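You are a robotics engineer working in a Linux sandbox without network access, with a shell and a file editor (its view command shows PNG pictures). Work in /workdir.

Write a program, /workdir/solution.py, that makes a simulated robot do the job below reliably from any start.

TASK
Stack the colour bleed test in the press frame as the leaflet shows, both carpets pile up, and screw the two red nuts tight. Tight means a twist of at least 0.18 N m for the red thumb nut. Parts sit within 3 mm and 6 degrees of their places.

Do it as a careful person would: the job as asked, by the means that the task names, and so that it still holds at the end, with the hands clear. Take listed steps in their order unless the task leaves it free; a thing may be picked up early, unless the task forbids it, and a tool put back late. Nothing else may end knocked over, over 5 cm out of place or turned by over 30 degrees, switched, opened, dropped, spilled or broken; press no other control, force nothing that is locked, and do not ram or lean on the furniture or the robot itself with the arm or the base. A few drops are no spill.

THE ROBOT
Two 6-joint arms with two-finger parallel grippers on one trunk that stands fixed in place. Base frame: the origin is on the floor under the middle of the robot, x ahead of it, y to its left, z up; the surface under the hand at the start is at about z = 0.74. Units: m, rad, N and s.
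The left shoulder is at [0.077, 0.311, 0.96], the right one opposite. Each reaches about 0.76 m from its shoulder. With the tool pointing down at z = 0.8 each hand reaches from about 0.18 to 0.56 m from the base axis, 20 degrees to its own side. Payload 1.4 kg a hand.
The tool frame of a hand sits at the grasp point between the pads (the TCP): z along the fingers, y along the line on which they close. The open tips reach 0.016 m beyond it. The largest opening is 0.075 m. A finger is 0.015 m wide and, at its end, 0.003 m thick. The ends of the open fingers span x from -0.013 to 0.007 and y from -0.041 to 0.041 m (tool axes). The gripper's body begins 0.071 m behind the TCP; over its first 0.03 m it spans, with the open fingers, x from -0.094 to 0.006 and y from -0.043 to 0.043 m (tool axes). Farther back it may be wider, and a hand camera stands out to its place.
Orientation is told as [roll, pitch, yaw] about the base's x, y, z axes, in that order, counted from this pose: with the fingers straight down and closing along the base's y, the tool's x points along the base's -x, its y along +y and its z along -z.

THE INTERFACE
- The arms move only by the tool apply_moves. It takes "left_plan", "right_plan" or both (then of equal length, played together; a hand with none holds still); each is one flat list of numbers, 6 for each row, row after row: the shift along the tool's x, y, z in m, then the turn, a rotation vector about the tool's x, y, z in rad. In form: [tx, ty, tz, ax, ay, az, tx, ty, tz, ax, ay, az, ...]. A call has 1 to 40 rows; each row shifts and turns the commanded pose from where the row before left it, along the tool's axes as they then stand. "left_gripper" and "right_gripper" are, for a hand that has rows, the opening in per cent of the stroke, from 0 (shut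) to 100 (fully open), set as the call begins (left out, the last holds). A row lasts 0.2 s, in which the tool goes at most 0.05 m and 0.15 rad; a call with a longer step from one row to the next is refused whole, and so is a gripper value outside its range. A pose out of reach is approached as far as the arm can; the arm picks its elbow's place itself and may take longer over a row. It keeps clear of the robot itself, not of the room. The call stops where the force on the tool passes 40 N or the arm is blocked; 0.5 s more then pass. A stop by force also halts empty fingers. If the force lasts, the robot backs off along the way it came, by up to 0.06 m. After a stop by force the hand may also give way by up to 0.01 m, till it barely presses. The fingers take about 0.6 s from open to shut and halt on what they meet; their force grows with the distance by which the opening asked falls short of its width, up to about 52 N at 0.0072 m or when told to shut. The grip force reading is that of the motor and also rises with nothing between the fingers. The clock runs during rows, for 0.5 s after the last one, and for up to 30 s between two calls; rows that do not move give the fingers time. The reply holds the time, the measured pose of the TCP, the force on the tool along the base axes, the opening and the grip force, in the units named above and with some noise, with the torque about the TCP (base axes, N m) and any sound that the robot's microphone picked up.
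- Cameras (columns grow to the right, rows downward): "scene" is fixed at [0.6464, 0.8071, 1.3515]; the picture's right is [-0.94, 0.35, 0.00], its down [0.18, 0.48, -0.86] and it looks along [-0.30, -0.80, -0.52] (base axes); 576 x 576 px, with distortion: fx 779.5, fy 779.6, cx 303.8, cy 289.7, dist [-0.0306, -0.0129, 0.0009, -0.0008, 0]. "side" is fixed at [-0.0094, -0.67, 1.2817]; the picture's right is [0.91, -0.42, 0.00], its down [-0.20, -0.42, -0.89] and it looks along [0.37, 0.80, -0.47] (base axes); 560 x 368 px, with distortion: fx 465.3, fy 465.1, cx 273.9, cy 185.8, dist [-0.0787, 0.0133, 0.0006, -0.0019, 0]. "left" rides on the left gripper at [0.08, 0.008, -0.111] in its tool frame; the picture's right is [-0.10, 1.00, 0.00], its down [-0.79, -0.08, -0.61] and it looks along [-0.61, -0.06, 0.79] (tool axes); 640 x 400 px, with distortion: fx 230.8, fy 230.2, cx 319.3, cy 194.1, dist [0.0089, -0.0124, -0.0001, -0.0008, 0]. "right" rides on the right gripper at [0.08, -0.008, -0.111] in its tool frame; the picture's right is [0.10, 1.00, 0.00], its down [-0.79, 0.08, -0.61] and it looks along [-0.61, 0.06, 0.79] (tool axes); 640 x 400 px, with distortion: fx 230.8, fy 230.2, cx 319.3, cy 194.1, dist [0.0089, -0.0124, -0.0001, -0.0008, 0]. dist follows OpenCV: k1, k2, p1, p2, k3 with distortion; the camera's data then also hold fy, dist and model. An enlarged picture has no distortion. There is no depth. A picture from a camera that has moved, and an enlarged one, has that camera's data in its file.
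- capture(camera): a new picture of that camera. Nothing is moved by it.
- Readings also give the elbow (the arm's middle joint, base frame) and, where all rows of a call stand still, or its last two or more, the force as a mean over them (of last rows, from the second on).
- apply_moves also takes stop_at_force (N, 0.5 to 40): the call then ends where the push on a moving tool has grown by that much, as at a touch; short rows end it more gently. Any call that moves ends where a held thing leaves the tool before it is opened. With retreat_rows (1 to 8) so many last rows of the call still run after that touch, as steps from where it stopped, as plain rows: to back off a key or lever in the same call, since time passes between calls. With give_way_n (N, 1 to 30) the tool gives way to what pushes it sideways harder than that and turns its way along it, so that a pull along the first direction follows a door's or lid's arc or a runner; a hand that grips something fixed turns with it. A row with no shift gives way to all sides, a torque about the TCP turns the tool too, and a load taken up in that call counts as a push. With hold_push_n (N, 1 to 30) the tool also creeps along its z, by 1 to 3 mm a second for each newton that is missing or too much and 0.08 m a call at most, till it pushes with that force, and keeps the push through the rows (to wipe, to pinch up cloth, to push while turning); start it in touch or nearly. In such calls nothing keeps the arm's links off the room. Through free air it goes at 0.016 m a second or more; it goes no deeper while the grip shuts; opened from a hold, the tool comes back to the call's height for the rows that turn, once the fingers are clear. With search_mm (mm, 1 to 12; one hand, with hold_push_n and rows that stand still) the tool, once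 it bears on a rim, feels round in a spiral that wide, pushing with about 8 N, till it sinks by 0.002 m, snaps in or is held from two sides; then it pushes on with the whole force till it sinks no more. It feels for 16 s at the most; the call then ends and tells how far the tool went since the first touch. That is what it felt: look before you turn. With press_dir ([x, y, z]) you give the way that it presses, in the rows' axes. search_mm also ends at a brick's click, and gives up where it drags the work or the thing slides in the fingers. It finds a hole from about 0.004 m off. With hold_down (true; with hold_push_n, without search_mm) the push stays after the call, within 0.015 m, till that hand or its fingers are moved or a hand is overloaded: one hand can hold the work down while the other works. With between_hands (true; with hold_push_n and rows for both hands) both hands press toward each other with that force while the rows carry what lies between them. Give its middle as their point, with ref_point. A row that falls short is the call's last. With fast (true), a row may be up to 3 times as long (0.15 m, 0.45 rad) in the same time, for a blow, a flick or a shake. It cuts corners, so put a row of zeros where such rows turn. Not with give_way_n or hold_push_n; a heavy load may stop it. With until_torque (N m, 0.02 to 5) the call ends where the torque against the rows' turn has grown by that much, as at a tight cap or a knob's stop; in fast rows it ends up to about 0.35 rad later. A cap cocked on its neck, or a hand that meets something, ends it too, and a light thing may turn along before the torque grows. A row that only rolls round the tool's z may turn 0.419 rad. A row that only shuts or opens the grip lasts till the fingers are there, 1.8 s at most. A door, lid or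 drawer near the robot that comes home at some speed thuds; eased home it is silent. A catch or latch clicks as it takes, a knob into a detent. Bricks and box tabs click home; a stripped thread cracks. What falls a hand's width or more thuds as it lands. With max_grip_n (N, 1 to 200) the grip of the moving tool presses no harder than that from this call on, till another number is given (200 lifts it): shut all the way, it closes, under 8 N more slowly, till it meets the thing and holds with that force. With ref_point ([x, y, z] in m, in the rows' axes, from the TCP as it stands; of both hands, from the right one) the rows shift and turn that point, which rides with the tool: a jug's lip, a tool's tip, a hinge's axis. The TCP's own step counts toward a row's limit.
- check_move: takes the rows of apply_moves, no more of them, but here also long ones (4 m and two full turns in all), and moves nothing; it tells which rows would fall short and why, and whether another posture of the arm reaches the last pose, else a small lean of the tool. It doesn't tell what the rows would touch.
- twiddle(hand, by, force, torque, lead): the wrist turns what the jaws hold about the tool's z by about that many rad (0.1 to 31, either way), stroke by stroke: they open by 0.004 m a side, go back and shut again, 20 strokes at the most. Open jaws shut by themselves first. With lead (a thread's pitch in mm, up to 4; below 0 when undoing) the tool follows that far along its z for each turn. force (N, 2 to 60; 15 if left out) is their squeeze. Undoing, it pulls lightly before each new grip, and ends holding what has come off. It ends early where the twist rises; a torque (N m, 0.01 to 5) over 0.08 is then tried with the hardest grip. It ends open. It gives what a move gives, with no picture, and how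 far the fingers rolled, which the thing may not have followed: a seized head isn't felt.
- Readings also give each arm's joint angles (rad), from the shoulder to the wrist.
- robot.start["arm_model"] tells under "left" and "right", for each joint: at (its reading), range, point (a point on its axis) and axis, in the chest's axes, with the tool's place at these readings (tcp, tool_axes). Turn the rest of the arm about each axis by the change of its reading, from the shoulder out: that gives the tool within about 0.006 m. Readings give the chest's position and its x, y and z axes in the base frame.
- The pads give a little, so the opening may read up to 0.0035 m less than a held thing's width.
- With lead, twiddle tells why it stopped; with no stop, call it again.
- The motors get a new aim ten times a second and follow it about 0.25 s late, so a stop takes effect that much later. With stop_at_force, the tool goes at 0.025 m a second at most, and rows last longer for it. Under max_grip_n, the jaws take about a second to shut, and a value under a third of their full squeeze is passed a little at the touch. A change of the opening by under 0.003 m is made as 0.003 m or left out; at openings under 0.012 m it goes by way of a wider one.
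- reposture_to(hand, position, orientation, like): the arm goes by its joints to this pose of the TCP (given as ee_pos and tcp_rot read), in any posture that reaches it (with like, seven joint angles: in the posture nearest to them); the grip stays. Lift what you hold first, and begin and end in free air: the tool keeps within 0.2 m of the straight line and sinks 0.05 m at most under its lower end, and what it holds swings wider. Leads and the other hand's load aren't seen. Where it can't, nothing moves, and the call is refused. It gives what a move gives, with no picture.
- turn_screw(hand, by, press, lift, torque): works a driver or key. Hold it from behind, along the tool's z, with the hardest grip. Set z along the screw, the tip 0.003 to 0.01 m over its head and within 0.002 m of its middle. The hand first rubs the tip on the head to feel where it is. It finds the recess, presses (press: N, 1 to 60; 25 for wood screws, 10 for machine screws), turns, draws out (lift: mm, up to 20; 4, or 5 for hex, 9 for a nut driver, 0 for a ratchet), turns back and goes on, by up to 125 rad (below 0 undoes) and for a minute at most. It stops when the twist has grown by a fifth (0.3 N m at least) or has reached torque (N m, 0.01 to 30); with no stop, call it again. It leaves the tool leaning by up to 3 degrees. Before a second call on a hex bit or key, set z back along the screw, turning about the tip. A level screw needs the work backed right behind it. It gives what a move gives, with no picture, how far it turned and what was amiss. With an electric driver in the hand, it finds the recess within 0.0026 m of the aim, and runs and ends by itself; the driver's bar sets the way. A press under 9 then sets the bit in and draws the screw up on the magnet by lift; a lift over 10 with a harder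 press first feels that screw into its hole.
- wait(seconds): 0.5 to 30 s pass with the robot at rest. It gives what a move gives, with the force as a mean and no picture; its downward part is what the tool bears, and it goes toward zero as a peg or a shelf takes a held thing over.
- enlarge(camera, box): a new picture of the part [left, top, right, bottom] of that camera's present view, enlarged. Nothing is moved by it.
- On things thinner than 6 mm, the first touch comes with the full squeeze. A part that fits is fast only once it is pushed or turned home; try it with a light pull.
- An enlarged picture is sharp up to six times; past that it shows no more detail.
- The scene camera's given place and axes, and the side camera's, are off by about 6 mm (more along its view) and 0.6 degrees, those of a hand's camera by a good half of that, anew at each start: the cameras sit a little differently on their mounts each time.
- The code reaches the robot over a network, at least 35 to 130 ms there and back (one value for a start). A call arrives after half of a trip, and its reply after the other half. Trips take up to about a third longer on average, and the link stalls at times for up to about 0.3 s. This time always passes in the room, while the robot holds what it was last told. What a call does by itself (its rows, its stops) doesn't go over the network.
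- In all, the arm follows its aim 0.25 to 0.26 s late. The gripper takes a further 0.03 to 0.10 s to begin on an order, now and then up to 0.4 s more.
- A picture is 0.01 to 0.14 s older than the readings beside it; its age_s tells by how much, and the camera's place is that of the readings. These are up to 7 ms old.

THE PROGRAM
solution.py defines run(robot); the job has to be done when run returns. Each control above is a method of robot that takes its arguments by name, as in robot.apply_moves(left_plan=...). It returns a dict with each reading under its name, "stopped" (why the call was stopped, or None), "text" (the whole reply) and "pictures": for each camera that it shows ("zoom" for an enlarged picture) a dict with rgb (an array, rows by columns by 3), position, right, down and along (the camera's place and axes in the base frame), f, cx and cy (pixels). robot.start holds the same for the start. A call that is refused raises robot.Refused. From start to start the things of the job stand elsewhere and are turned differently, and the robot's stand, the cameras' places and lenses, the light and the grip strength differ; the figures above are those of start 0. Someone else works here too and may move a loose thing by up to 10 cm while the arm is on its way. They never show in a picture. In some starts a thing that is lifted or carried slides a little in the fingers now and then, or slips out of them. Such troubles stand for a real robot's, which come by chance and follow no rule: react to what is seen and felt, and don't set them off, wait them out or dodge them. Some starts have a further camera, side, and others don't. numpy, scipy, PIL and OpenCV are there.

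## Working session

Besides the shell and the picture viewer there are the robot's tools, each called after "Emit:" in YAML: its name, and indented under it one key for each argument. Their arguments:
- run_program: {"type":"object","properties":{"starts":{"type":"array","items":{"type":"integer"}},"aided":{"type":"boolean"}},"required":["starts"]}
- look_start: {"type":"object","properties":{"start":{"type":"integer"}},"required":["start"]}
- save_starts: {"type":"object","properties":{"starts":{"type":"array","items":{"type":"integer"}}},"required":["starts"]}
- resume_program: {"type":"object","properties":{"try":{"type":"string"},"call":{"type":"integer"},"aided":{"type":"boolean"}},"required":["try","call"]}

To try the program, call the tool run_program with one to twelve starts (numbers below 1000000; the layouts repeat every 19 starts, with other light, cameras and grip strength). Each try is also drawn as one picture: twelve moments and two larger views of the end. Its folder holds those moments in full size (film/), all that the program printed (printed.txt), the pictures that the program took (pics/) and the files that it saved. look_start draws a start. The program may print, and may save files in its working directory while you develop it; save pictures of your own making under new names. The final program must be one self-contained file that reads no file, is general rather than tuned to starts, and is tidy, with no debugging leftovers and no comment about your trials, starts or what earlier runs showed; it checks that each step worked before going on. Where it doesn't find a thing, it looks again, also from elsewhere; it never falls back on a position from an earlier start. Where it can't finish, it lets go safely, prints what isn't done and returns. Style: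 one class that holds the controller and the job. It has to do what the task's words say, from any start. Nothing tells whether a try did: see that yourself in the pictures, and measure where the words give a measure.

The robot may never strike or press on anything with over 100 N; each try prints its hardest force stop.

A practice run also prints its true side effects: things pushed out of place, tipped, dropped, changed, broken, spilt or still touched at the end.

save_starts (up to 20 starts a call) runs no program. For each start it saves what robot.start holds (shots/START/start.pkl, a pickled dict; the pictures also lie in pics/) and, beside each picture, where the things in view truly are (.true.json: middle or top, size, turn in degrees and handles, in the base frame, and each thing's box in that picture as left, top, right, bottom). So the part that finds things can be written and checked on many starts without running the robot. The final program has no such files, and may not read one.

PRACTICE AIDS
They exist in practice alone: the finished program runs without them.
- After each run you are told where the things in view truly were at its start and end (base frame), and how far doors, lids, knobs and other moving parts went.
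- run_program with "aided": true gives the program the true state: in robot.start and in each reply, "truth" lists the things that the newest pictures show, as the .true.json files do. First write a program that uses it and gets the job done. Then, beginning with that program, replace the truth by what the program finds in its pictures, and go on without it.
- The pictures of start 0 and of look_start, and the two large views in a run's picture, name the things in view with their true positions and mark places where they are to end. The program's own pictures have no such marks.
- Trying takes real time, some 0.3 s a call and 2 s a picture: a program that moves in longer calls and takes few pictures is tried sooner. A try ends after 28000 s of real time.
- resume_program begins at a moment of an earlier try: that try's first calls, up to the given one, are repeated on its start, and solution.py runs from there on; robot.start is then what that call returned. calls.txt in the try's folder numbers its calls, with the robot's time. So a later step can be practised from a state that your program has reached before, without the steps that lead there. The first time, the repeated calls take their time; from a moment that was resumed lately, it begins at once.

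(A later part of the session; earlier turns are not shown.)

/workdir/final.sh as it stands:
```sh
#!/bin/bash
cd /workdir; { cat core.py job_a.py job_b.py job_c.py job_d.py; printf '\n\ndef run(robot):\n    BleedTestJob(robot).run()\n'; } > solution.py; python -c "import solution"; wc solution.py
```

```bash
cd /workdir; ./final.sh; awk 'length>130' solution.py; cp solution.py old/final_v2.py; grep -nE "open\(|pickle|truth|say\(" solution.py; sed -n '/def tighten/,/not both tight/p' solution.py
```

```text
 1442  9011 78135 solution.py
    def tighten(self):
        """Runs both nuts down evenly, so that the bar stays level, and tightens them in turn till neither gives."""
        nuts, firm = self.things[-2:], 0
        for visit in range(2 * ATTEMPTS):
            nut = nuts[visit % 2]
            before = nut.turns
            try:
                tight = self.screw(nut, FREE_TURNS if visit < 2 else max(nut.turns, FREE_TURNS) + 1)
                firm = firm + 1 if tight and nut.turns - before < 0.14 else 0
            except Trouble as trouble:
                firm = 0
                self.regroup(trouble)
            if firm == 2:
                return
        raise Trouble('the thumb nuts are not both tight')
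```

Emit:
run_program:
  starts: [200,201,202,203,204,205,206,207,208,209,210,211]
  aided: false

```text
start 200: the program ran to its end; ended at 1527 s after 809 calls; force stops 0; side effects: none; picture: runs/046_start200/film.png
truly, at the start (base frame, m): red carpet specimen middle [0.413, 0.142, 0.757], turned -76.0 degrees; white felt pad middle [0.486, 0.158, 0.755], turned -75.0 degrees; amber divider plate middle [0.488, -0.194, 0.755], turned -93.0 degrees; blue carpet specimen middle [0.413, -0.193, 0.757], turned -89.0 degrees; white felt pad middle [0.559, 0.173, 0.755], turned -80.0 degrees; pressure bar middle [0.25, 0.097, 0.754], turned -86.0 degrees; press load middle [0.276, -0.198, 0.771], turned 44.0 degrees; red thumb nut middle [0.257, -0.03, 0.75], turned -82.0 degrees; red thumb nut middle [0.31, -0.128, 0.75], turned -14.0 degrees; specimen rest middle [0.45, -0.194, 0.746], turned -91.0 degrees; blue tube plug middle [0.276, 0.403, 0.747], turned 1.0 degrees; blue tube plug middle [0.356, 0.403, 0.747], turned 1.0 degrees; green tube plug middle [0.236, 0.583, 0.747], turned 1.0 degrees; green tube plug middle [0.316, 0.583, 0.747], turned 1.0 degrees; press frame middle [0.435, -0.025, 0.783], turned -90.0 degrees; yellow tube plug middle [0.396, 0.583, 0.747], turned 1.0 degrees
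truly, at the end (base frame, m): red carpet specimen middle [0.437, -0.025, 0.76], turned -91.0 degrees; white felt pad middle [0.437, -0.026, 0.768], turned -90.0 degrees; amber divider plate middle [0.435, -0.025, 0.773], turned -90.0 degrees; blue carpet specimen middle [0.436, -0.025, 0.781], turned -91.0 degrees; white felt pad middle [0.437, -0.025, 0.789], turned -90.0 degrees; pressure bar middle [0.435, -0.024, 0.805], turned -90.0 degrees; press load middle [0.436, -0.025, 0.832], turned 43.0 degrees; red thumb nut middle [0.436, 0.047, 0.811], turned -138.0 degrees; red thumb nut middle [0.435, -0.097, 0.811], turned -57.0 degrees; blue tube plug middle [0.276, 0.403, 0.747], turned 1.0 degrees; blue tube plug middle [0.356, 0.403, 0.747], turned 1.0 degrees; green tube plug middle [0.236, 0.583, 0.747], turned 1.0 degrees; green tube plug middle [0.316, 0.583, 0.747], turned 1.0 degrees; yellow tube plug middle [0.396, 0.583, 0.747], turned 1.0 degrees; specimen rest middle [0.45, -0.194, 0.746], turned -91.0 degrees; specimen rest middle [0.485, 0.158, 0.746], turned -78.0 degrees
Mishap: the pressure bar does not go down into its place.
The test is stacked and both thumb nuts are tight.

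start 201: the program ran to its end; ended at 1404 s after 751 calls; force stops 0; side effects: none; picture: runs/046_start201/film.png
truly, at the start (base frame, m): red carpet specimen middle [0.338, 0.222, 0.757], turned -55.0 degrees; white felt pad middle [0.401, 0.263, 0.755], turned -54.0 degrees; amber divider plate middle [0.506, -0.215, 0.755], turned -110.0 degrees; blue carpet specimen middle [0.435, -0.192, 0.757], turned -106.0 degrees; white felt pad middle [0.464, 0.303, 0.755], turned -59.0 degrees; pressure bar middle [0.247, 0.066, 0.754], turned -95.0 degrees; press load middle [0.547, -0.04, 0.771], turned 110.0 degrees; red thumb nut middle [0.275, -0.215, 0.75], turned -91.0 degrees; red thumb nut middle [0.326, -0.064, 0.75], turned 97.0 degrees; press frame middle [0.435, 0.025, 0.783], turned -90.0 degrees; specimen rest middle [0.47, -0.204, 0.746], turned -108.0 degrees; specimen rest middle [0.401, 0.263, 0.746], turned -57.0 degrees; blue tube plug middle [0.276, 0.453, 0.747], turned 1.0 degrees; blue tube plug middle [0.356, 0.453, 0.747], turned 1.0 degrees
truly, at the end (base frame, m): red carpet specimen middle [0.434, 0.024, 0.76], turned -90.0 degrees; white felt pad middle [0.434, 0.024, 0.768], turned -90.0 degrees; amber divider plate middle [0.435, 0.025, 0.773], turned -91.0 degrees; blue carpet specimen middle [0.435, 0.025, 0.781], turned -90.0 degrees; white felt pad middle [0.434, 0.024, 0.789], turned -90.0 degrees; pressure bar middle [0.434, 0.025, 0.805], turned -90.0 degrees; press load middle [0.434, 0.025, 0.832], turned 109.0 degrees; red thumb nut middle [0.435, -0.047, 0.811], turned -125.0 degrees; red thumb nut middle [0.435, 0.097, 0.811], turned 38.0 degrees; blue tube plug middle [0.276, 0.453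, 0.747], turned 1.0 degrees; blue tube plug middle [0.356, 0.453, 0.747], turned 1.0 degrees; specimen rest middle [0.401, 0.263, 0.746], turned -57.0 degrees; green tube plug middle [0.236, 0.633, 0.747], turned 1.0 degrees; green tube plug middle [0.316, 0.633, 0.747], turned 1.0 degrees; yellow tube plug middle [0.396, 0.633, 0.747], turned 1.0 degrees; specimen rest middle [0.47, -0.204, 0.746], turned -108.0 degrees
The test is stacked and both thumb nuts are tight.

start 202: the program ran to its end; ended at 1461 s after 753 calls; force stops 0; side effects: none; picture: runs/046_start202/film.png
truly, at the start (base frame, m): red carpet specimen middle [0.233, 0.156, 0.757], turned -53.0 degrees; white felt pad middle [0.294, 0.199, 0.755], turned -52.0 degrees; amber divider plate middle [0.454, -0.215, 0.755], turned -82.0 degrees; blue carpet specimen middle [0.38, -0.229, 0.757], turned -78.0 degrees; white felt pad middle [0.356, 0.242, 0.755], turned -57.0 degrees; pressure bar middle [0.202, -0.009, 0.754], turned 74.0 degrees; press load middle [0.298, -0.171, 0.771], turned -167.0 degrees; red thumb nut middle [0.301, -0.092, 0.75], turned 73.0 degrees; red thumb nut middle [0.199, -0.273, 0.75], turned 115.0 degrees; specimen rest middle [0.417, -0.222, 0.746], turned -80.0 degrees; press frame middle [0.385, -0.025, 0.783], turned -90.0 degrees; specimen rest middle [0.294, 0.199, 0.746], turned -55.0 degrees; leaflet middle [0.605, -0.02, 0.873], turned -90.0 degrees; blue tube plug middle [0.306, 0.403, 0.747], turned 1.0 degrees; blue tube plug middle [0.226, 0.403, 0.747], turned 1.0 degrees
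truly, at the end (base frame, m): red carpet specimen middle [0.385, -0.024, 0.76], turned -90.0 degrees; white felt pad middle [0.385, -0.026, 0.768], turned -90.0 degrees; amber divider plate middle [0.386, -0.024, 0.773], turned -90.0 degrees; blue carpet specimen middle [0.384, -0.024, 0.781], turned -90.0 degrees; white felt pad middle [0.386, -0.026, 0.789], turned -90.0 degrees; pressure bar middle [0.384, -0.024, 0.805], turned 90.0 degrees; press load middle [0.383, -0.025, 0.832], turned -133.0 degrees; red thumb nut middle [0.385, 0.047, 0.811], turned 27.0 degrees; red thumb nut middle [0.385, -0.097, 0.811], turned 21.0 degrees; blue tube plug middle [0.226, 0.403, 0.747], turned 1.0 degrees; blue tube plug middle [0.306, 0.403, 0.747], turned 1.0 degrees; green tube plug middle [0.266, 0.583, 0.747], turned 1.0 degrees; specimen rest middle [0.294, 0.199, 0.746], turned -55.0 degrees; green tube plug middle [0.186, 0.583, 0.747], turned 1.0 degrees; yellow tube plug middle [0.346, 0.583, 0.747], turned 1.0 degrees; specimen rest middle [0.417, -0.222, 0.746], turned -80.0 degrees
Mishap: the press load is not where it was.
The test is stacked and both thumb nuts are tight.

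start 203: the program ran to its end; ended at 1388 s after 750 calls; force stops 0; side effects: none; picture: runs/046_start203/film.png
truly, at the start (base frame, m): red carpet specimen middle [0.387, 0.182, 0.757], turned -66.0 degrees; white felt pad middle [0.457, 0.21, 0.755], turned -65.0 degrees; amber divider plate middle [0.551, -0.251, 0.755], turned -83.0 degrees; blue carpet specimen middle [0.477, -0.263, 0.757], turned -79.0 degrees; white felt pad middle [0.526, 0.239, 0.755], turned -70.0 degrees; pressure bar middle [0.288, 0.107, 0.754], turned -88.0 degrees; press load middle [0.298, -0.178, 0.771], turned 88.0 degrees; red thumb nut middle [0.617, -0.097, 0.75], turned -142.0 degrees; red thumb nut middle [0.408, -0.202, 0.75], turned -36.0 degrees; specimen rest middle [0.457, 0.21, 0.746], turned -68.0 degrees; specimen rest middle [0.514, -0.257, 0.746], turned -81.0 degrees; press frame middle [0.485, -0.025, 0.783], turned -90.0 degrees; blue tube plug middle [0.326, 0.403, 0.747], turned 1.0 degrees; blue tube plug middle [0.406, 0.403, 0.747], turned 1.0 degrees
truly, at the end (base frame, m): red carpet specimen middle [0.484, -0.026, 0.76], turned -90.0 degrees; white felt pad middle [0.485, -0.025, 0.768], turned -90.0 degrees; amber divider plate middle [0.484, -0.025, 0.773], turned -90.0 degrees; blue carpet specimen middle [0.484, -0.026, 0.781], turned -90.0 degrees; white felt pad middle [0.485, -0.026, 0.789], turned -91.0 degrees; pressure bar middle [0.484, -0.024, 0.805], turned -90.0 degrees; press load middle [0.484, -0.025, 0.832], turned 88.0 degrees; red thumb nut middle [0.486, 0.047, 0.811], turned 154.0 degrees; red thumb nut middle [0.485, -0.097, 0.811], turned -74.0 degrees; blue tube plug middle [0.326,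 0.403, 0.747], turned 1.0 degrees; blue tube plug middle [0.406, 0.403, 0.747], turned 1.0 degrees; green tube plug middle [0.286, 0.583, 0.747], turned 1.0 degrees; green tube plug middle [0.366, 0.583, 0.747], turned 1.0 degrees; yellow tube plug middle [0.446, 0.583, 0.747], turned 1.0 degrees; specimen rest middle [0.457, 0.21, 0.746], turned -68.0 degrees; specimen rest middle [0.514, -0.257, 0.746], turned -81.0 degrees
The test is stacked and both thumb nuts are tight.

start 204: the program ran to its end; ended at 1376 s after 735 calls; force stops 0; side effects: none; picture: runs/046_start204/film.png
truly, at the start (base frame, m): red carpet specimen middle [0.346, 0.092, 0.757], turned -53.0 degrees; white felt pad middle [0.408, 0.135, 0.755], turned -52.0 degrees; amber divider plate middle [0.475, -0.248, 0.755], turned -92.0 degrees; blue carpet specimen middle [0.4, -0.248, 0.757], turned -88.0 degrees; white felt pad middle [0.469, 0.178, 0.755], turned -57.0 degrees; pressure bar middle [0.304, -0.067, 0.754], turned 117.0 degrees; press load middle [0.239, -0.297, 0.771], turned -1.0 degrees; red thumb nut middle [0.387, -0.353, 0.75], turned -37.0 degrees; red thumb nut middle [0.324, -0.257, 0.75], turned 176.0 degrees; specimen rest middle [0.438, -0.248, 0.746], turned -90.0 degrees; specimen rest middle [0.408, 0.135, 0.746], turned -55.0 degrees; press frame middle [0.435, -0.075, 0.783], turned -90.0 degrees; blue tube plug middle [0.276, 0.353, 0.747], turned 1.0 degrees; blue tube plug middle [0.356, 0.353, 0.747], turned 1.0 degrees; leaflet middle [0.68, -0.081, 0.873], turned -98.0 degrees
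truly, at the end (base frame, m): red carpet specimen middle [0.434, -0.075, 0.76], turned -90.0 degrees; white felt pad middle [0.434, -0.074, 0.768], turned -90.0 degrees; amber divider plate middle [0.434, -0.075, 0.773], turned -90.0 degrees; blue carpet specimen middle [0.434, -0.076, 0.781], turned -90.0 degrees; white felt pad middle [0.436, -0.076, 0.789], turned -90.0 degrees; pressure bar middle [0.434, -0.074, 0.805], turned 90.0 degrees; press load middle [0.435, -0.074, 0.832], turned -2.0 degrees; red thumb nut middle [0.435, -0.147, 0.811], turned -70.0 degrees; red thumb nut middle [0.435, -0.003, 0.811], turned 109.0 degrees; blue tube plug middle [0.276, 0.353, 0.747], turned 1.0 degrees; green tube plug middle [0.236, 0.533, 0.747], turned 1.0 degrees; blue tube plug middle [0.356, 0.353, 0.747], turned 1.0 degrees; green tube plug middle [0.316, 0.533, 0.747], turned 1.0 degrees; yellow tube plug middle [0.396, 0.533, 0.747], turned 1.0 degrees; specimen rest middle [0.438, -0.248, 0.746], turned -90.0 degrees; specimen rest middle [0.408, 0.135, 0.746], turned -55.0 degrees
The test is stacked and both thumb nuts are tight.

start 205: the program ran to its end; ended at 1521 s after 801 calls; force stops 0; side effects: none; picture: runs/046_start205/film.png
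truly, at the start (base frame, m): red carpet specimen middle [0.429, 0.179, 0.757], turned -87.0 degrees; white felt pad middle [0.504, 0.179, 0.755], turned -86.0 degrees; amber divider plate middle [0.491, -0.239, 0.755], turned -98.0 degrees; blue carpet specimen middle [0.417, -0.231, 0.757], turned -94.0 degrees; white felt pad middle [0.579, 0.18, 0.755], turned -91.0 degrees; pressure bar middle [0.345, 0.091, 0.754], turned -83.0 degrees; press load middle [0.6, -0.32, 0.771], turned 111.0 degrees; red thumb nut middle [0.364, -0.051, 0.75], turned -73.0 degrees; red thumb nut middle [0.43, -0.01, 0.75], turned -85.0 degrees; blue tube plug middle [0.376, 0.403, 0.747], turned 1.0 degrees; green tube plug middle [0.336, 0.583, 0.747], turned 1.0 degrees; blue tube plug middle [0.456, 0.403, 0.747], turned 1.0 degrees; green tube plug middle [0.416, 0.583, 0.747], turned 1.0 degrees; specimen rest middle [0.454, -0.235, 0.746], turned -96.0 degrees; yellow tube plug middle [0.496, 0.583, 0.747], turned 1.0 degrees; press frame middle [0.535, -0.025, 0.783], turned -90.0 degrees
truly, at the end (base frame, m): red carpet specimen middle [0.534, -0.026, 0.76], turned -90.0 degrees; white felt pad middle [0.534, -0.025, 0.768], turned -90.0 degrees; amber divider plate middle [0.535, -0.025, 0.773], turned -90.0 degrees; blue carpet specimen middle [0.534, -0.026, 0.781], turned -90.0 degrees; white felt pad middle [0.534, -0.025, 0.789], turned -90.0 degrees; pressure bar middle [0.534, -0.024, 0.805], turned -90.0 degrees; press load middle [0.534, -0.024, 0.832], turned 110.0 degrees; red thumb nut middle [0.535, -0.097, 0.811], turned -119.0 degrees; red thumb nut middle [0.535, 0.047, 0.811], turned -143.0 degrees; blue tube plug middle [0.376, 0.403, 0.747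], turned 1.0 degrees; green tube plug middle [0.336, 0.583, 0.747], turned 1.0 degrees; blue tube plug middle [0.456, 0.403, 0.747], turned 1.0 degrees; green tube plug middle [0.416, 0.583, 0.747], turned 1.0 degrees; specimen rest middle [0.454, -0.235, 0.746], turned -96.0 degrees; yellow tube plug middle [0.496, 0.583, 0.747], turned 1.0 degrees; red carpet strip middle [0.225, -0.762, 0.788], turned -180.0 degrees
Mishap: the thumb nut is not where it was.
The test is stacked and both thumb nuts are tight.

start 206: the program ran to its end; ended at 1332 s after 710 calls; force stops 0; side effects: none; picture: runs/046_start206/film.png
truly, at the start (base frame, m): red carpet specimen middle [0.277, 0.106, 0.757], turned -94.0 degrees; white felt pad middle [0.352, 0.098, 0.755], turned -93.0 degrees; amber divider plate middle [0.445, -0.27, 0.755], turned -96.0 degrees; blue carpet specimen middle [0.37, -0.265, 0.757], turned -92.0 degrees; white felt pad middle [0.426, 0.089, 0.755], turned -98.0 degrees; pressure bar middle [0.204, -0.228, 0.754], turned -88.0 degrees; press load middle [0.315, -0.359, 0.771], turned 178.0 degrees; red thumb nut middle [0.296, -0.189, 0.75], turned 162.0 degrees; red thumb nut middle [0.378, -0.364, 0.75], turned -176.0 degrees; specimen rest middle [0.352, 0.098, 0.746], turned -96.0 degrees; press frame middle [0.385, -0.075, 0.783], turned -90.0 degrees; specimen rest middle [0.408, -0.267, 0.746], turned -94.0 degrees; blue tube plug middle [0.306, 0.353, 0.747], turned 1.0 degrees; blue tube plug middle [0.226, 0.353, 0.747], turned 1.0 degrees; leaflet middle [0.676, -0.031, 0.873], turned -87.0 degrees
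truly, at the end (base frame, m): red carpet specimen middle [0.386, -0.076, 0.76], turned -90.0 degrees; white felt pad middle [0.385, -0.075, 0.768], turned -90.0 degrees; amber divider plate middle [0.385, -0.076, 0.773], turned -90.0 degrees; blue carpet specimen middle [0.384, -0.076, 0.781], turned -90.0 degrees; white felt pad middle [0.385, -0.076, 0.789], turned -90.0 degrees; pressure bar middle [0.384, -0.075, 0.805], turned -90.0 degrees; press load middle [0.383, -0.074, 0.832], turned -176.0 degrees; red thumb nut middle [0.385, -0.003, 0.811], turned 111.0 degrees; red thumb nut middle [0.385, -0.147, 0.811], turned 155.0 degrees; blue tube plug middle [0.226, 0.353, 0.747], turned 1.0 degrees; blue tube plug middle [0.306, 0.353, 0.747], turned 1.0 degrees; green tube plug middle [0.266, 0.533, 0.747], turned 1.0 degrees; green tube plug middle [0.186, 0.533, 0.747], turned 1.0 degrees; yellow tube plug middle [0.346, 0.533, 0.747], turned 1.0 degrees; specimen rest middle [0.408, -0.267, 0.746], turned -94.0 degrees; specimen rest middle [0.352, 0.098, 0.746], turned -96.0 degrees
The test is stacked and both thumb nuts are tight.

start 207: the program ran to its end; ended at 1340 s after 707 calls; force stops 0; side effects: none; picture: runs/046_start207/film.png
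truly, at the start (base frame, m): red carpet specimen middle [0.331, 0.213, 0.757], turned -61.0 degrees; white felt pad middle [0.398, 0.247, 0.755], turned -60.0 degrees; amber divider plate middle [0.463, -0.148, 0.755], turned -85.0 degrees; blue carpet specimen middle [0.388, -0.157, 0.757], turned -81.0 degrees; white felt pad middle [0.464, 0.282, 0.755], turned -65.0 degrees; pressure bar middle [0.273, 0.051, 0.754], turned -84.0 degrees; press load middle [0.493, 0.032, 0.771], turned 34.0 degrees; red thumb nut middle [0.313, -0.122, 0.75], turned -166.0 degrees; red thumb nut middle [0.435, -0.262, 0.75], turned -49.0 degrees; press frame middle [0.385, 0.025, 0.783], turned -90.0 degrees; specimen rest middle [0.398, 0.247, 0.746], turned -63.0 degrees; specimen rest middle [0.425, -0.153, 0.746], turned -83.0 degrees; blue tube plug middle [0.306, 0.453, 0.747], turned 1.0 degrees; blue tube plug middle [0.226, 0.453, 0.747], turned 1.0 degrees; leaflet middle [0.68, -0.021, 0.873], turned -99.0 degrees
truly, at the end (base frame, m): red carpet specimen middle [0.386, 0.024, 0.76], turned -90.0 degrees; white felt pad middle [0.385, 0.024, 0.768], turned -90.0 degrees; amber divider plate middle [0.384, 0.025, 0.773], turned -90.0 degrees; blue carpet specimen middle [0.385, 0.026, 0.781], turned -91.0 degrees; white felt pad middle [0.385, 0.024, 0.789], turned -90.0 degrees; pressure bar middle [0.384, 0.025, 0.805], turned -90.0 degrees; press load middle [0.385, 0.024, 0.832], turned 30.0 degrees; red thumb nut middle [0.386, 0.097, 0.811], turned 141.0 degrees; red thumb nut middle [0.385, -0.047, 0.811], turned -54.0 degrees; blue tube plug middle [0.226, 0.453, 0.747], turned 1.0 degrees; blue tube plug middle [0.306, 0.453, 0.747], turned 1.0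 degrees; specimen rest middle [0.398, 0.247, 0.746], turned -63.0 degrees; green tube plug middle [0.266, 0.633, 0.747], turned 1.0 degrees; green tube plug middle [0.186, 0.633, 0.747], turned 1.0 degrees; yellow tube plug middle [0.346, 0.633, 0.747], turned 1.0 degrees; specimen rest middle [0.425, -0.153, 0.746], turned -83.0 degrees
The test is stacked and both thumb nuts are tight.

start 208: the program ran to its end; ended at 1469 s after 744 calls; force stops 0; side effects: none; picture: runs/046_start208/film.png
truly, at the start (base frame, m): red carpet specimen middle [0.33, 0.239, 0.757], turned -68.0 degrees; white felt pad middle [0.401, 0.264, 0.755], turned -67.0 degrees; amber divider plate middle [0.456, -0.164, 0.755], turned -73.0 degrees; blue carpet specimen middle [0.385, -0.187, 0.757], turned -69.0 degrees; white felt pad middle [0.471, 0.29, 0.755], turned -72.0 degrees; pressure bar middle [0.239, 0.038, 0.754], turned -104.0 degrees; press load middle [0.269, -0.096, 0.771], turned -177.0 degrees; red thumb nut middle [0.465, -0.06, 0.75], turned 18.0 degrees; red thumb nut middle [0.284, -0.161, 0.75], turned -154.0 degrees; specimen rest middle [0.401, 0.264, 0.746], turned -70.0 degrees; press frame middle [0.385, 0.025, 0.783], turned -90.0 degrees; blue tube plug middle [0.306, 0.453, 0.747], turned 1.0 degrees; leaflet middle [0.642, 0.117, 0.873], turned -92.0 degrees; blue tube plug middle [0.226, 0.453, 0.747], turned 1.0 degrees; specimen rest middle [0.421, -0.176, 0.746], turned -71.0 degrees; red carpet strip middle [0.075, -0.712, 0.788], turned -180.0 degrees
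truly, at the end (base frame, m): red carpet specimen middle [0.385, 0.024, 0.76], turned -91.0 degrees; white felt pad middle [0.384, 0.024, 0.768], turned -90.0 degrees; amber divider plate middle [0.385, 0.025, 0.773], turned -90.0 degrees; blue carpet specimen middle [0.384, 0.025, 0.781], turned -90.0 degrees; white felt pad middle [0.385, 0.025, 0.789], turned -90.0 degrees; pressure bar middle [0.384, 0.025, 0.805], turned -90.0 degrees; press load middle [0.384, 0.024, 0.832], turned -177.0 degrees; red thumb nut middle [0.386, 0.097, 0.811], turned -25.0 degrees; red thumb nut middle [0.385, -0.047, 0.811], turned -166.0 degrees; blue tube plug middle [0.226, 0.453, 0.747], turned 1.0 degrees; blue tube plug middle [0.306, 0.453, 0.747], turned 1.0 degrees; specimen rest middle [0.401, 0.264, 0.746], turned -70.0 degrees; green tube plug middle [0.266, 0.633, 0.747], turned 1.0 degrees; yellow tube plug middle [0.346, 0.633, 0.747], turned 1.0 degrees; specimen rest middle [0.42, -0.176, 0.746], turned -71.0 degrees; red carpet strip middle [0.075, -0.712, 0.788], turned -180.0 degrees
Mishap: the amber plate slipped out of the fingers.
The test is stacked and both thumb nuts are tight.

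start 209: the program ran to its end; ended at 1507 s after 788 calls; force stops 0; side effects: none; picture: runs/046_start209/film.png
truly, at the start (base frame, m): red carpet specimen middle [0.31, 0.208, 0.757], turned -81.0 degrees; white felt pad middle [0.385, 0.217, 0.755], turned -80.0 degrees; amber divider plate middle [0.418, -0.179, 0.755], turned -95.0 degrees; blue carpet specimen middle [0.343, -0.175, 0.757], turned -91.0 degrees; white felt pad middle [0.459, 0.226, 0.755], turned -85.0 degrees; pressure bar middle [0.217, 0.152, 0.754], turned -86.0 degrees; press load middle [0.218, -0.186, 0.771], turned -147.0 degrees; red thumb nut middle [0.473, 0.01, 0.75], turned 32.0 degrees; red thumb nut middle [0.258, -0.101, 0.75], turned 90.0 degrees; specimen rest middle [0.38, -0.177, 0.746], turned -93.0 degrees; press frame middle [0.385, 0.025, 0.783], turned -90.0 degrees; specimen rest middle [0.385, 0.217, 0.746], turned -83.0 degrees; leaflet middle [0.649, -0.054, 0.873], turned -87.0 degrees; blue tube plug middle [0.306, 0.453, 0.747], turned 1.0 degrees; blue tube plug middle [0.226, 0.453, 0.747], turned 1.0 degrees
truly, at the end (base frame, m): red carpet specimen middle [0.384, 0.024, 0.76], turned -90.0 degrees; white felt pad middle [0.384, 0.024, 0.768], turned -90.0 degrees; amber divider plate middle [0.385, 0.026, 0.773], turned -90.0 degrees; blue carpet specimen middle [0.384, 0.025, 0.781], turned -90.0 degrees; white felt pad middle [0.385, 0.024, 0.789], turned -90.0 degrees; pressure bar middle [0.384, 0.026, 0.805], turned -90.0 degrees; press load middle [0.383, 0.026, 0.832], turned 154.0 degrees; red thumb nut middle [0.385, 0.097, 0.811], turned -26.0 degrees; red thumb nut middle [0.385, -0.047, 0.811], turned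 58.0 degrees; blue tube plug middle [0.226, 0.453, 0.747], turned 1.0 degrees; blue tube plug middle [0.306, 0.453, 0.747], turned 1.0 degrees; specimen rest middle [0.385, 0.217, 0.746], turned -83.0 degrees; green tube plug middle [0.266, 0.633, 0.747], turned 1.0 degrees; green tube plug middle [0.186, 0.633, 0.747], turned 1.0 degrees; yellow tube plug middle [0.346, 0.633, 0.747], turned 1.0 degrees; specimen rest middle [0.38, -0.177, 0.746], turned -93.0 degrees
Mishap: the pressure bar slipped out of the fingers.
The test is stacked and both thumb nuts are tight.

start 210: the program ran to its end; ended at 1441 s after 764 calls; force stops 0; side effects: none; picture: runs/046_start210/film.png
truly, at the start (base frame, m): red carpet specimen middle [0.426, 0.209, 0.757], turned -83.0 degrees; white felt pad middle [0.501, 0.216, 0.755], turned -82.0 degrees; amber divider plate middle [0.578, -0.184, 0.755], turned -89.0 degrees; blue carpet specimen middle [0.503, -0.188, 0.757], turned -85.0 degrees; white felt pad middle [0.576, 0.223, 0.755], turned -87.0 degrees; pressure bar middle [0.31, 0.036, 0.754], turned -77.0 degrees; press load middle [0.557, -0.33, 0.771], turned -49.0 degrees; red thumb nut middle [0.333, -0.285, 0.75], turned -125.0 degrees; red thumb nut middle [0.38, -0.185, 0.75], turned -163.0 degrees; press frame middle [0.485, -0.025, 0.783], turned -90.0 degrees; specimen rest middle [0.501, 0.216, 0.746], turned -85.0 degrees; specimen rest middle [0.54, -0.186, 0.746], turned -87.0 degrees; blue tube plug middle [0.326, 0.403, 0.747], turned 1.0 degrees; blue tube plug middle [0.406, 0.403, 0.747], turned 1.0 degrees
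truly, at the end (base frame, m): red carpet specimen middle [0.484, -0.026, 0.76], turned -90.0 degrees; white felt pad middle [0.484, -0.026, 0.768], turned -90.0 degrees; amber divider plate middle [0.484, -0.025, 0.773], turned -90.0 degrees; blue carpet specimen middle [0.484, -0.025, 0.781], turned -90.0 degrees; white felt pad middle [0.484, -0.025, 0.789], turned -90.0 degrees; pressure bar middle [0.484, -0.024, 0.805], turned -90.0 degrees; press load middle [0.483, -0.024, 0.832], turned -47.0 degrees; red thumb nut middle [0.485, -0.097, 0.811], turned -148.0 degrees; red thumb nut middle [0.484, 0.047, 0.811], turned 163.0 degrees; blue tube plug middle [0.326, 0.403, 0.747], turned 1.0 degrees; blue tube plug middle [0.406, 0.403, 0.747], turned 1.0 degrees; green tube plug middle [0.286, 0.583, 0.747], turned 1.0 degrees; green tube plug middle [0.366, 0.583, 0.747], turned 1.0 degrees; yellow tube plug middle [0.446, 0.583, 0.747], turned 1.0 degrees; specimen rest middle [0.501, 0.216, 0.746], turned -85.0 degrees; red carpet strip middle [0.175, -0.762, 0.788], turned -180.0 degrees
The test is stacked and both thumb nuts are tight.

start 211: the program ran to its end; ended at 1456 s after 760 calls; force stops 0; side effects: none; picture: runs/046_start211/film.png
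truly, at the start (base frame, m): red carpet specimen middle [0.46, 0.141, 0.757], turned -93.0 degrees; white felt pad middle [0.534, 0.134, 0.755], turned -92.0 degrees; amber divider plate middle [0.556, -0.298, 0.755], turned -70.0 degrees; blue carpet specimen middle [0.487, -0.326, 0.757], turned -66.0 degrees; white felt pad middle [0.609, 0.128, 0.755], turned -97.0 degrees; pressure bar middle [0.331, -0.094, 0.754], turned -65.0 degrees; press load middle [0.587, -0.043, 0.771], turned 83.0 degrees; red thumb nut middle [0.364, -0.301, 0.75], turned 0.0 degrees; red thumb nut middle [0.402, -0.225, 0.75], turned 11.0 degrees; blue tube plug middle [0.326, 0.353, 0.747], turned 1.0 degrees; green tube plug middle [0.286, 0.533, 0.747], turned 1.0 degrees; green tube plug middle [0.366, 0.533, 0.747], turned 1.0 degrees; blue tube plug middle [0.406, 0.353, 0.747], turned 1.0 degrees; press frame middle [0.485, -0.075, 0.783], turned -90.0 degrees; yellow tube plug middle [0.446, 0.533, 0.747], turned 1.0 degrees; specimen rest middle [0.521, -0.312, 0.746], turned -68.0 degrees
truly, at the end (base frame, m): red carpet specimen middle [0.486, -0.076, 0.76], turned -90.0 degrees; white felt pad middle [0.485, -0.076, 0.768], turned -90.0 degrees; amber divider plate middle [0.484, -0.075, 0.773], turned -90.0 degrees; blue carpet specimen middle [0.484, -0.075, 0.781], turned 90.0 degrees; white felt pad middle [0.485, -0.075, 0.789], turned -90.0 degrees; pressure bar middle [0.484, -0.075, 0.805], turned -90.0 degrees; press load middle [0.485, -0.075, 0.832], turned 84.0 degrees; red thumb nut middle [0.485, -0.147, 0.811], turned -39.0 degrees; red thumb nut middle [0.485, -0.003, 0.811], turned -54.0 degrees; blue tube plug middle [0.326, 0.353, 0.747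], turned 1.0 degrees; green tube plug middle [0.286, 0.533, 0.747], turned 1.0 degrees; blue tube plug middle [0.406, 0.353, 0.747], turned 1.0 degrees; green tube plug middle [0.366, 0.533, 0.747], turned 1.0 degrees; yellow tube plug middle [0.446, 0.533, 0.747], turned 1.0 degrees; specimen rest middle [0.521, -0.312, 0.746], turned -68.0 degrees
The test is stacked and both thumb nuts are tight.
```

```bash
cd /workdir && cmp solution.py old/final_v2.py && echo same && wc -l solution.py && python -c "import ast;ast.parse(open('solution.py').read());print('ok')" && grep -nE "truth|open\(|debug|start [0-9]|trial|run 0" solution.py | head
```

```text
same
1442 solution.py
ok
993:        for trial in range(70):
994:            if trial < 8:
995:                shifts = np.outer(np.maximum(0, ends[:, 2, 3].min() + 0.025 * trial - ends[:, 2, 3]), UP)
997:                shifts = random.normal(best.shifts, 0.02) if trial % 2 else random.normal(0.07 * UP, 0.04, (2, 3))
1008:            if best.lack < 0.002 * trial ** 1.5 + 0.01:
```

Emit:
run_program:
  starts: [212,213,214,215,216,217,218]
  aided: false

```text
start 212: the program ran to its end; ended at 1378 s after 737 calls; force stops 0; side effects: none; picture: runs/047_start212/film.png
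truly, at the start (base frame, m): red carpet specimen middle [0.339, 0.174, 0.757], turned -99.0 degrees; white felt pad middle [0.413, 0.159, 0.755], turned -98.0 degrees; amber divider plate middle [0.489, -0.254, 0.755], turned -81.0 degrees; blue carpet specimen middle [0.416, -0.269, 0.757], turned -77.0 degrees; white felt pad middle [0.486, 0.144, 0.755], turned -103.0 degrees; pressure bar middle [0.529, -0.066, 0.754], turned 95.0 degrees; press load middle [0.247, -0.112, 0.771], turned -123.0 degrees; red thumb nut middle [0.342, -0.028, 0.75], turned -81.0 degrees; red thumb nut middle [0.354, -0.081, 0.75], turned -140.0 degrees; specimen rest middle [0.413, 0.159, 0.746], turned -101.0 degrees; press frame middle [0.435, -0.075, 0.783], turned -90.0 degrees; specimen rest middle [0.453, -0.262, 0.746], turned -79.0 degrees; blue tube plug middle [0.356, 0.353, 0.747], turned 1.0 degrees; blue tube plug middle [0.276, 0.353, 0.747], turned 1.0 degrees; leaflet middle [0.686, -0.093, 0.873], turned -92.0 degrees
truly, at the end (base frame, m): red carpet specimen middle [0.436, -0.076, 0.76], turned -90.0 degrees; white felt pad middle [0.434, -0.075, 0.789], turned -90.0 degrees; amber divider plate middle [0.434, -0.074, 0.773], turned -90.0 degrees; blue carpet specimen middle [0.435, -0.074, 0.781], turned -90.0 degrees; white felt pad middle [0.434, -0.075, 0.768], turned -90.0 degrees; pressure bar middle [0.434, -0.075, 0.805], turned 90.0 degrees; press load middle [0.433, -0.075, 0.832], turned -123.0 degrees; red thumb nut middle [0.435, -0.003, 0.811], turned -134.0 degrees; red thumb nut middle [0.435, -0.147, 0.811], turned 179.0 degrees; blue tube plug middle [0.276, 0.353, 0.747], turned 1.0 degrees; blue tube plug middle [0.356, 0.353, 0.747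], turned 1.0 degrees; green tube plug middle [0.236, 0.533, 0.747], turned 1.0 degrees; green tube plug middle [0.316, 0.533, 0.747], turned 1.0 degrees; yellow tube plug middle [0.396, 0.533, 0.747], turned 1.0 degrees; specimen rest middle [0.453, -0.262, 0.746], turned -79.0 degrees; specimen rest middle [0.413, 0.16, 0.746], turned -101.0 degrees
The test is stacked and both thumb nuts are tight.

start 213: the program ran to its end; ended at 1444 s after 751 calls; force stops 0; side effects: none; picture: runs/047_start213/film.png
truly, at the start (base frame, m): red carpet specimen middle [0.304, 0.267, 0.757], turned -110.0 degrees; white felt pad middle [0.373, 0.239, 0.755], turned -109.0 degrees; amber divider plate middle [0.443, -0.211, 0.755], turned -79.0 degrees; blue carpet specimen middle [0.369, -0.227, 0.757], turned -75.0 degrees; white felt pad middle [0.443, 0.212, 0.755], turned -114.0 degrees; pressure bar middle [0.212, 0.079, 0.754], turned -82.0 degrees; press load middle [0.271, -0.159, 0.771], turned -114.0 degrees; red thumb nut middle [0.3, -0.051, 0.75], turned 67.0 degrees; red thumb nut middle [0.467, -0.018, 0.75], turned -129.0 degrees; specimen rest middle [0.373, 0.239, 0.746], turned -112.0 degrees; specimen rest middle [0.406, -0.219, 0.746], turned -77.0 degrees; press frame middle [0.385, 0.025, 0.783], turned -90.0 degrees; blue tube plug middle [0.306, 0.453, 0.747], turned 1.0 degrees; leaflet middle [0.626, 0.006, 0.873], turned -94.0 degrees; blue tube plug middle [0.226, 0.453, 0.747], turned 1.0 degrees
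truly, at the end (base frame, m): red carpet specimen middle [0.384, 0.026, 0.76], turned -90.0 degrees; white felt pad middle [0.384, 0.025, 0.768], turned -90.0 degrees; amber divider plate middle [0.384, 0.026, 0.773], turned -90.0 degrees; blue carpet specimen middle [0.384, 0.025, 0.781], turned -90.0 degrees; white felt pad middle [0.385, 0.024, 0.789], turned -91.0 degrees; pressure bar middle [0.384, 0.025, 0.805], turned -90.0 degrees; press load middle [0.384, 0.025, 0.832], turned -115.0 degrees; red thumb nut middle [0.385, -0.047, 0.811], turned 60.0 degrees; red thumb nut middle [0.386, 0.097, 0.811], turned 180.0 degrees; blue tube plug middle [0.226, 0.453, 0.747], turned 1.0 degrees; blue tube plug middle [0.306, 0.453, 0.747], turned 1.0 degrees; specimen rest middle [0.373, 0.239, 0.746], turned -112.0 degrees; green tube plug middle [0.266, 0.633, 0.747], turned 1.0 degrees; specimen rest middle [0.406, -0.219, 0.746], turned -77.0 degrees; green tube plug middle [0.186, 0.633, 0.747], turned 1.0 degrees; yellow tube plug middle [0.346, 0.633, 0.747], turned 1.0 degrees
The test is stacked and both thumb nuts are tight.

start 214: the program ran to its end; ended at 1335 s after 701 calls; force stops 0; side effects: none; picture: runs/047_start214/film.png
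truly, at the start (base frame, m): red carpet specimen middle [0.236, 0.162, 0.757], turned -96.0 degrees; white felt pad middle [0.31, 0.152, 0.755], turned -95.0 degrees; amber divider plate middle [0.481, -0.234, 0.755], turned -85.0 degrees; blue carpet specimen middle [0.406, -0.243, 0.757], turned -81.0 degrees; white felt pad middle [0.384, 0.141, 0.755], turned -100.0 degrees; pressure bar middle [0.236, -0.072, 0.754], turned -127.0 degrees; press load middle [0.3, -0.294, 0.771], turned 138.0 degrees; red thumb nut middle [0.482, 0.014, 0.75], turned -19.0 degrees; red thumb nut middle [0.319, -0.216, 0.75], turned 109.0 degrees; specimen rest middle [0.31, 0.152, 0.746], turned -98.0 degrees; specimen rest middle [0.443, -0.239, 0.746], turned -83.0 degrees; press frame middle [0.385, -0.025, 0.783], turned -90.0 degrees; leaflet middle [0.635, -0.043, 0.873], turned -89.0 degrees; blue tube plug middle [0.306, 0.403, 0.747], turned 1.0 degrees; blue tube plug middle [0.226, 0.403, 0.747], turned 1.0 degrees
truly, at the end (base frame, m): red carpet specimen middle [0.384, -0.025, 0.76], turned -90.0 degrees; white felt pad middle [0.384, -0.025, 0.768], turned -90.0 degrees; amber divider plate middle [0.386, -0.025, 0.773], turned -90.0 degrees; blue carpet specimen middle [0.385, -0.025, 0.781], turned -90.0 degrees; white felt pad middle [0.384, -0.026, 0.789], turned -90.0 degrees; pressure bar middle [0.384, -0.025, 0.805], turned -90.0 degrees; press load middle [0.384, -0.024, 0.832], turned 147.0 degrees; red thumb nut middle [0.384, 0.047, 0.811], turned -56.0 degrees; red thumb nut middle [0.385, -0.097, 0.811], turned 73.0 degrees; blue tube plug middle [0.226, 0.403, 0.747], turned 1.0 degrees; blue tube plug middle [0.306, 0.403, 0.747], turned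 1.0 degrees; green tube plug middle [0.266, 0.583, 0.747], turned 1.0 degrees; green tube plug middle [0.186, 0.583, 0.747], turned 1.0 degrees; yellow tube plug middle [0.346, 0.583, 0.747], turned 1.0 degrees; specimen rest middle [0.31, 0.152, 0.746], turned -98.0 degrees; specimen rest middle [0.443, -0.239, 0.746], turned -83.0 degrees
The test is stacked and both thumb nuts are tight.

start 215: the program ran to its end; ended at 1278 s after 693 calls; force stops 0; side effects: none; picture: runs/047_start215/film.png
truly, at the start (base frame, m): red carpet specimen middle [0.256, 0.266, 0.757], turned -73.0 degrees; white felt pad middle [0.328, 0.285, 0.755], turned -72.0 degrees; amber divider plate middle [0.427, -0.094, 0.755], turned -69.0 degrees; blue carpet specimen middle [0.358, -0.124, 0.757], turned -65.0 degrees; white felt pad middle [0.401, 0.304, 0.755], turned -77.0 degrees; pressure bar middle [0.226, 0.044, 0.754], turned -109.0 degrees; press load middle [0.491, 0.022, 0.771], turned 71.0 degrees; red thumb nut middle [0.498, 0.108, 0.75], turned 29.0 degrees; red thumb nut middle [0.257, -0.109, 0.75], turned -38.0 degrees; specimen rest middle [0.328, 0.285, 0.746], turned -75.0 degrees; press frame middle [0.385, 0.075, 0.783], turned -90.0 degrees; blue tube plug middle [0.306, 0.503, 0.747], turned 1.0 degrees; blue tube plug middle [0.226, 0.503, 0.747], turned 1.0 degrees; orange seal ring middle [0.22, -0.715, 0.748], turned -180.0 degrees; specimen rest middle [0.393, -0.109, 0.746], turned -67.0 degrees; red carpet strip middle [0.075, -0.708, 0.788], turned -180.0 degrees
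truly, at the end (base frame, m): red carpet specimen middle [0.386, 0.076, 0.76], turned -90.0 degrees; white felt pad middle [0.385, 0.074, 0.789], turned -91.0 degrees; amber divider plate middle [0.386, 0.076, 0.773], turned -90.0 degrees; blue carpet specimen middle [0.384, 0.075, 0.781], turned -90.0 degrees; white felt pad middle [0.385, 0.075, 0.768], turned -90.0 degrees; pressure bar middle [0.384, 0.075, 0.805], turned -90.0 degrees; press load middle [0.384, 0.074, 0.832], turned 70.0 degrees; red thumb nut middle [0.386, 0.147, 0.811], turned -23.0 degrees; red thumb nut middle [0.385, 0.003, 0.811], turned -62.0 degrees; blue tube plug middle [0.226, 0.503, 0.747], turned 1.0 degrees; blue tube plug middle [0.306, 0.503, 0.747], turned 1.0 degrees; specimen rest middle [0.329, 0.286, 0.746], turned -75.0 degrees; green tube plug middle [0.266, 0.683, 0.747], turned 1.0 degrees; red carpet strip middle [0.075, -0.662, 0.788], turned -180.0 degrees; green tube plug middle [0.186, 0.683, 0.747], turned 1.0 degrees; yellow tube plug middle [0.346, 0.683, 0.747], turned 1.0 degrees
The test is stacked and both thumb nuts are tight.

start 216: the program ran to its end; ended at 1454 s after 773 calls; force stops 0; side effects: none; picture: runs/047_start216/film.png
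truly, at the start (base frame, m): red carpet specimen middle [0.413, 0.223, 0.757], turned -78.0 degrees; white felt pad middle [0.487, 0.236, 0.755], turned -77.0 degrees; amber divider plate middle [0.594, -0.172, 0.755], turned -58.0 degrees; blue carpet specimen middle [0.532, -0.215, 0.757], turned -54.0 degrees; white felt pad middle [0.561, 0.249, 0.755], turned -82.0 degrees; pressure bar middle [0.315, 0.053, 0.754], turned -68.0 degrees; press load middle [0.314, -0.168, 0.771], turned 146.0 degrees; red thumb nut middle [0.418, -0.111, 0.75], turned 9.0 degrees; red thumb nut middle [0.4, -0.225, 0.75], turned 8.0 degrees; blue tube plug middle [0.326, 0.453, 0.747], turned 1.0 degrees; blue tube plug middle [0.406, 0.453, 0.747], turned 1.0 degrees; green tube plug middle [0.286, 0.633, 0.747], turned 1.0 degrees; green tube plug middle [0.366, 0.633, 0.747], turned 1.0 degrees; press frame middle [0.485, 0.025, 0.783], turned -90.0 degrees; specimen rest middle [0.563, -0.193, 0.746], turned -56.0 degrees; yellow tube plug middle [0.446, 0.633, 0.747], turned 1.0 degrees
truly, at the end (base frame, m): red carpet specimen middle [0.484, 0.024, 0.76], turned -90.0 degrees; white felt pad middle [0.485, 0.024, 0.768], turned -90.0 degrees; amber divider plate middle [0.484, 0.024, 0.773], turned 90.0 degrees; blue carpet specimen middle [0.485, 0.025, 0.781], turned 90.0 degrees; white felt pad middle [0.485, 0.024, 0.789], turned -90.0 degrees; pressure bar middle [0.484, 0.026, 0.805], turned -90.0 degrees; press load middle [0.484, 0.026, 0.832], turned 145.0 degrees; red thumb nut middle [0.485, 0.097, 0.811], turned -45.0 degrees; red thumb nut middle [0.485, -0.047, 0.811], turned -27.0 degrees; blue tube plug middle [0.326, 0.453, 0.747], turned 1.0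 degrees; blue tube plug middle [0.406, 0.453, 0.747], turned 1.0 degrees; green tube plug middle [0.286, 0.633, 0.747], turned 1.0 degrees; green tube plug middle [0.366, 0.633, 0.747], turned 1.0 degrees; specimen rest middle [0.487, 0.236, 0.746], turned -80.0 degrees; red carpet strip middle [0.175, -0.712, 0.788], turned -180.0 degrees; yellow tube plug middle [0.446, 0.633, 0.747], turned 1.0 degrees
Mishap: the pressure bar slipped out of the fingers.
Mishap: the pressure bar slipped out of the fingers.
The test is stacked and both thumb nuts are tight.

start 217: the program ran to its end; ended at 1377 s after 727 calls; force stops 0; side effects: none; picture: runs/047_start217/film.png
truly, at the start (base frame, m): red carpet specimen middle [0.401, 0.227, 0.757], turned -100.0 degrees; white felt pad middle [0.474, 0.211, 0.755], turned -99.0 degrees; amber divider plate middle [0.416, -0.197, 0.755], turned -117.0 degrees; blue carpet specimen middle [0.348, -0.166, 0.757], turned -113.0 degrees; white felt pad middle [0.548, 0.195, 0.755], turned -104.0 degrees; pressure bar middle [0.313, 0.096, 0.754], turned 97.0 degrees; press load middle [0.582, 0.083, 0.771], turned -107.0 degrees; red thumb nut middle [0.514, -0.11, 0.75], turned -126.0 degrees; red thumb nut middle [0.608, -0.056, 0.75], turned 27.0 degrees; specimen rest middle [0.382, -0.181, 0.746], turned -115.0 degrees; specimen rest middle [0.474, 0.211, 0.746], turned -102.0 degrees; press frame middle [0.485, 0.025, 0.783], turned -90.0 degrees; blue tube plug middle [0.326, 0.453, 0.747], turned 1.0 degrees; blue tube plug middle [0.406, 0.453, 0.747], turned 1.0 degrees
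truly, at the end (base frame, m): red carpet specimen middle [0.484, 0.024, 0.76], turned -90.0 degrees; white felt pad middle [0.484, 0.025, 0.768], turned -90.0 degrees; amber divider plate middle [0.485, 0.025, 0.773], turned -89.0 degrees; blue carpet specimen middle [0.484, 0.025, 0.781], turned -90.0 degrees; white felt pad middle [0.484, 0.025, 0.789], turned -89.0 degrees; pressure bar middle [0.484, 0.024, 0.805], turned 90.0 degrees; press load middle [0.484, 0.024, 0.832], turned -107.0 degrees; red thumb nut middle [0.485, -0.047, 0.811], turned -146.0 degrees; red thumb nut middle [0.484, 0.097, 0.811], turned -44.0 degrees; blue tube plug middle [0.326, 0.453, 0.747], turned 1.0 degrees; blue tube plug middle [0.406, 0.453, 0.747], turned 1.0 degrees; green tube plug middle [0.286, 0.633, 0.747], turned 1.0 degrees; specimen rest middle [0.382, -0.181, 0.746], turned -115.0 degrees; green tube plug middle [0.366, 0.633, 0.747], turned 1.0 degrees; red carpet strip middle [0.175, -0.712, 0.788], turned -180.0 degrees; specimen rest middle [0.473, 0.211, 0.746], turned -102.0 degrees
The test is stacked and both thumb nuts are tight.

start 218: the program ran to its end; ended at 1355 s after 748 calls; force stops 0; side effects: none; picture: runs/047_start218/film.png
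truly, at the start (base frame, m): red carpet specimen middle [0.281, 0.269, 0.757], turned -61.0 degrees; white felt pad middle [0.348, 0.303, 0.755], turned -60.0 degrees; amber divider plate middle [0.436, -0.116, 0.755], turned -83.0 degrees; blue carpet specimen middle [0.362, -0.127, 0.757], turned -79.0 degrees; white felt pad middle [0.415, 0.336, 0.755], turned -65.0 degrees; pressure bar middle [0.251, 0.061, 0.754], turned 100.0 degrees; press load middle [0.279, -0.106, 0.771], turned 62.0 degrees; red thumb nut middle [0.281, -0.184, 0.75], turned -21.0 degrees; red thumb nut middle [0.495, -0.028, 0.75], turned -92.0 degrees; specimen rest middle [0.348, 0.303, 0.746], turned -63.0 degrees; press frame middle [0.385, 0.075, 0.783], turned -90.0 degrees; red carpet strip middle [0.075, -0.662, 0.788], turned -180.0 degrees; orange seal ring middle [0.22, -0.715, 0.748], turned 180.0 degrees; blue tube plug middle [0.306, 0.503, 0.747], turned 1.0 degrees; blue tube plug middle [0.226, 0.503, 0.747], turned 1.0 degrees; specimen rest middle [0.399, -0.121, 0.746], turned -81.0 degrees
truly, at the end (base frame, m): red carpet specimen middle [0.384, 0.075, 0.76], turned -90.0 degrees; white felt pad middle [0.384, 0.075, 0.789], turned -90.0 degrees; amber divider plate middle [0.385, 0.076, 0.773], turned -90.0 degrees; blue carpet specimen middle [0.384, 0.076, 0.781], turned -90.0 degrees; white felt pad middle [0.384, 0.075, 0.768], turned -90.0 degrees; pressure bar middle [0.384, 0.075, 0.805], turned 90.0 degrees; press load middle [0.384, 0.076, 0.832], turned 62.0 degrees; red thumb nut middle [0.385, 0.003, 0.811], turned -61.0 degrees; red thumb nut middle [0.385, 0.147, 0.811], turned -109.0 degrees; blue tube plug middle [0.226, 0.503, 0.747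], turned 1.0 degrees; blue tube plug middle [0.306, 0.503, 0.747], turned 1.0 degrees; specimen rest middle [0.348, 0.303, 0.746], turned -63.0 degrees; red carpet strip middle [0.075, -0.662, 0.788], turned -180.0 degrees; green tube plug middle [0.266, 0.683, 0.747], turned 1.0 degrees; green tube plug middle [0.186, 0.683, 0.747], turned 1.0 degrees; yellow tube plug middle [0.346, 0.683, 0.747], turned 1.0 degrees
Mishap: the thumb nut is not where it was.
The test is stacked and both thumb nuts are tight.
```

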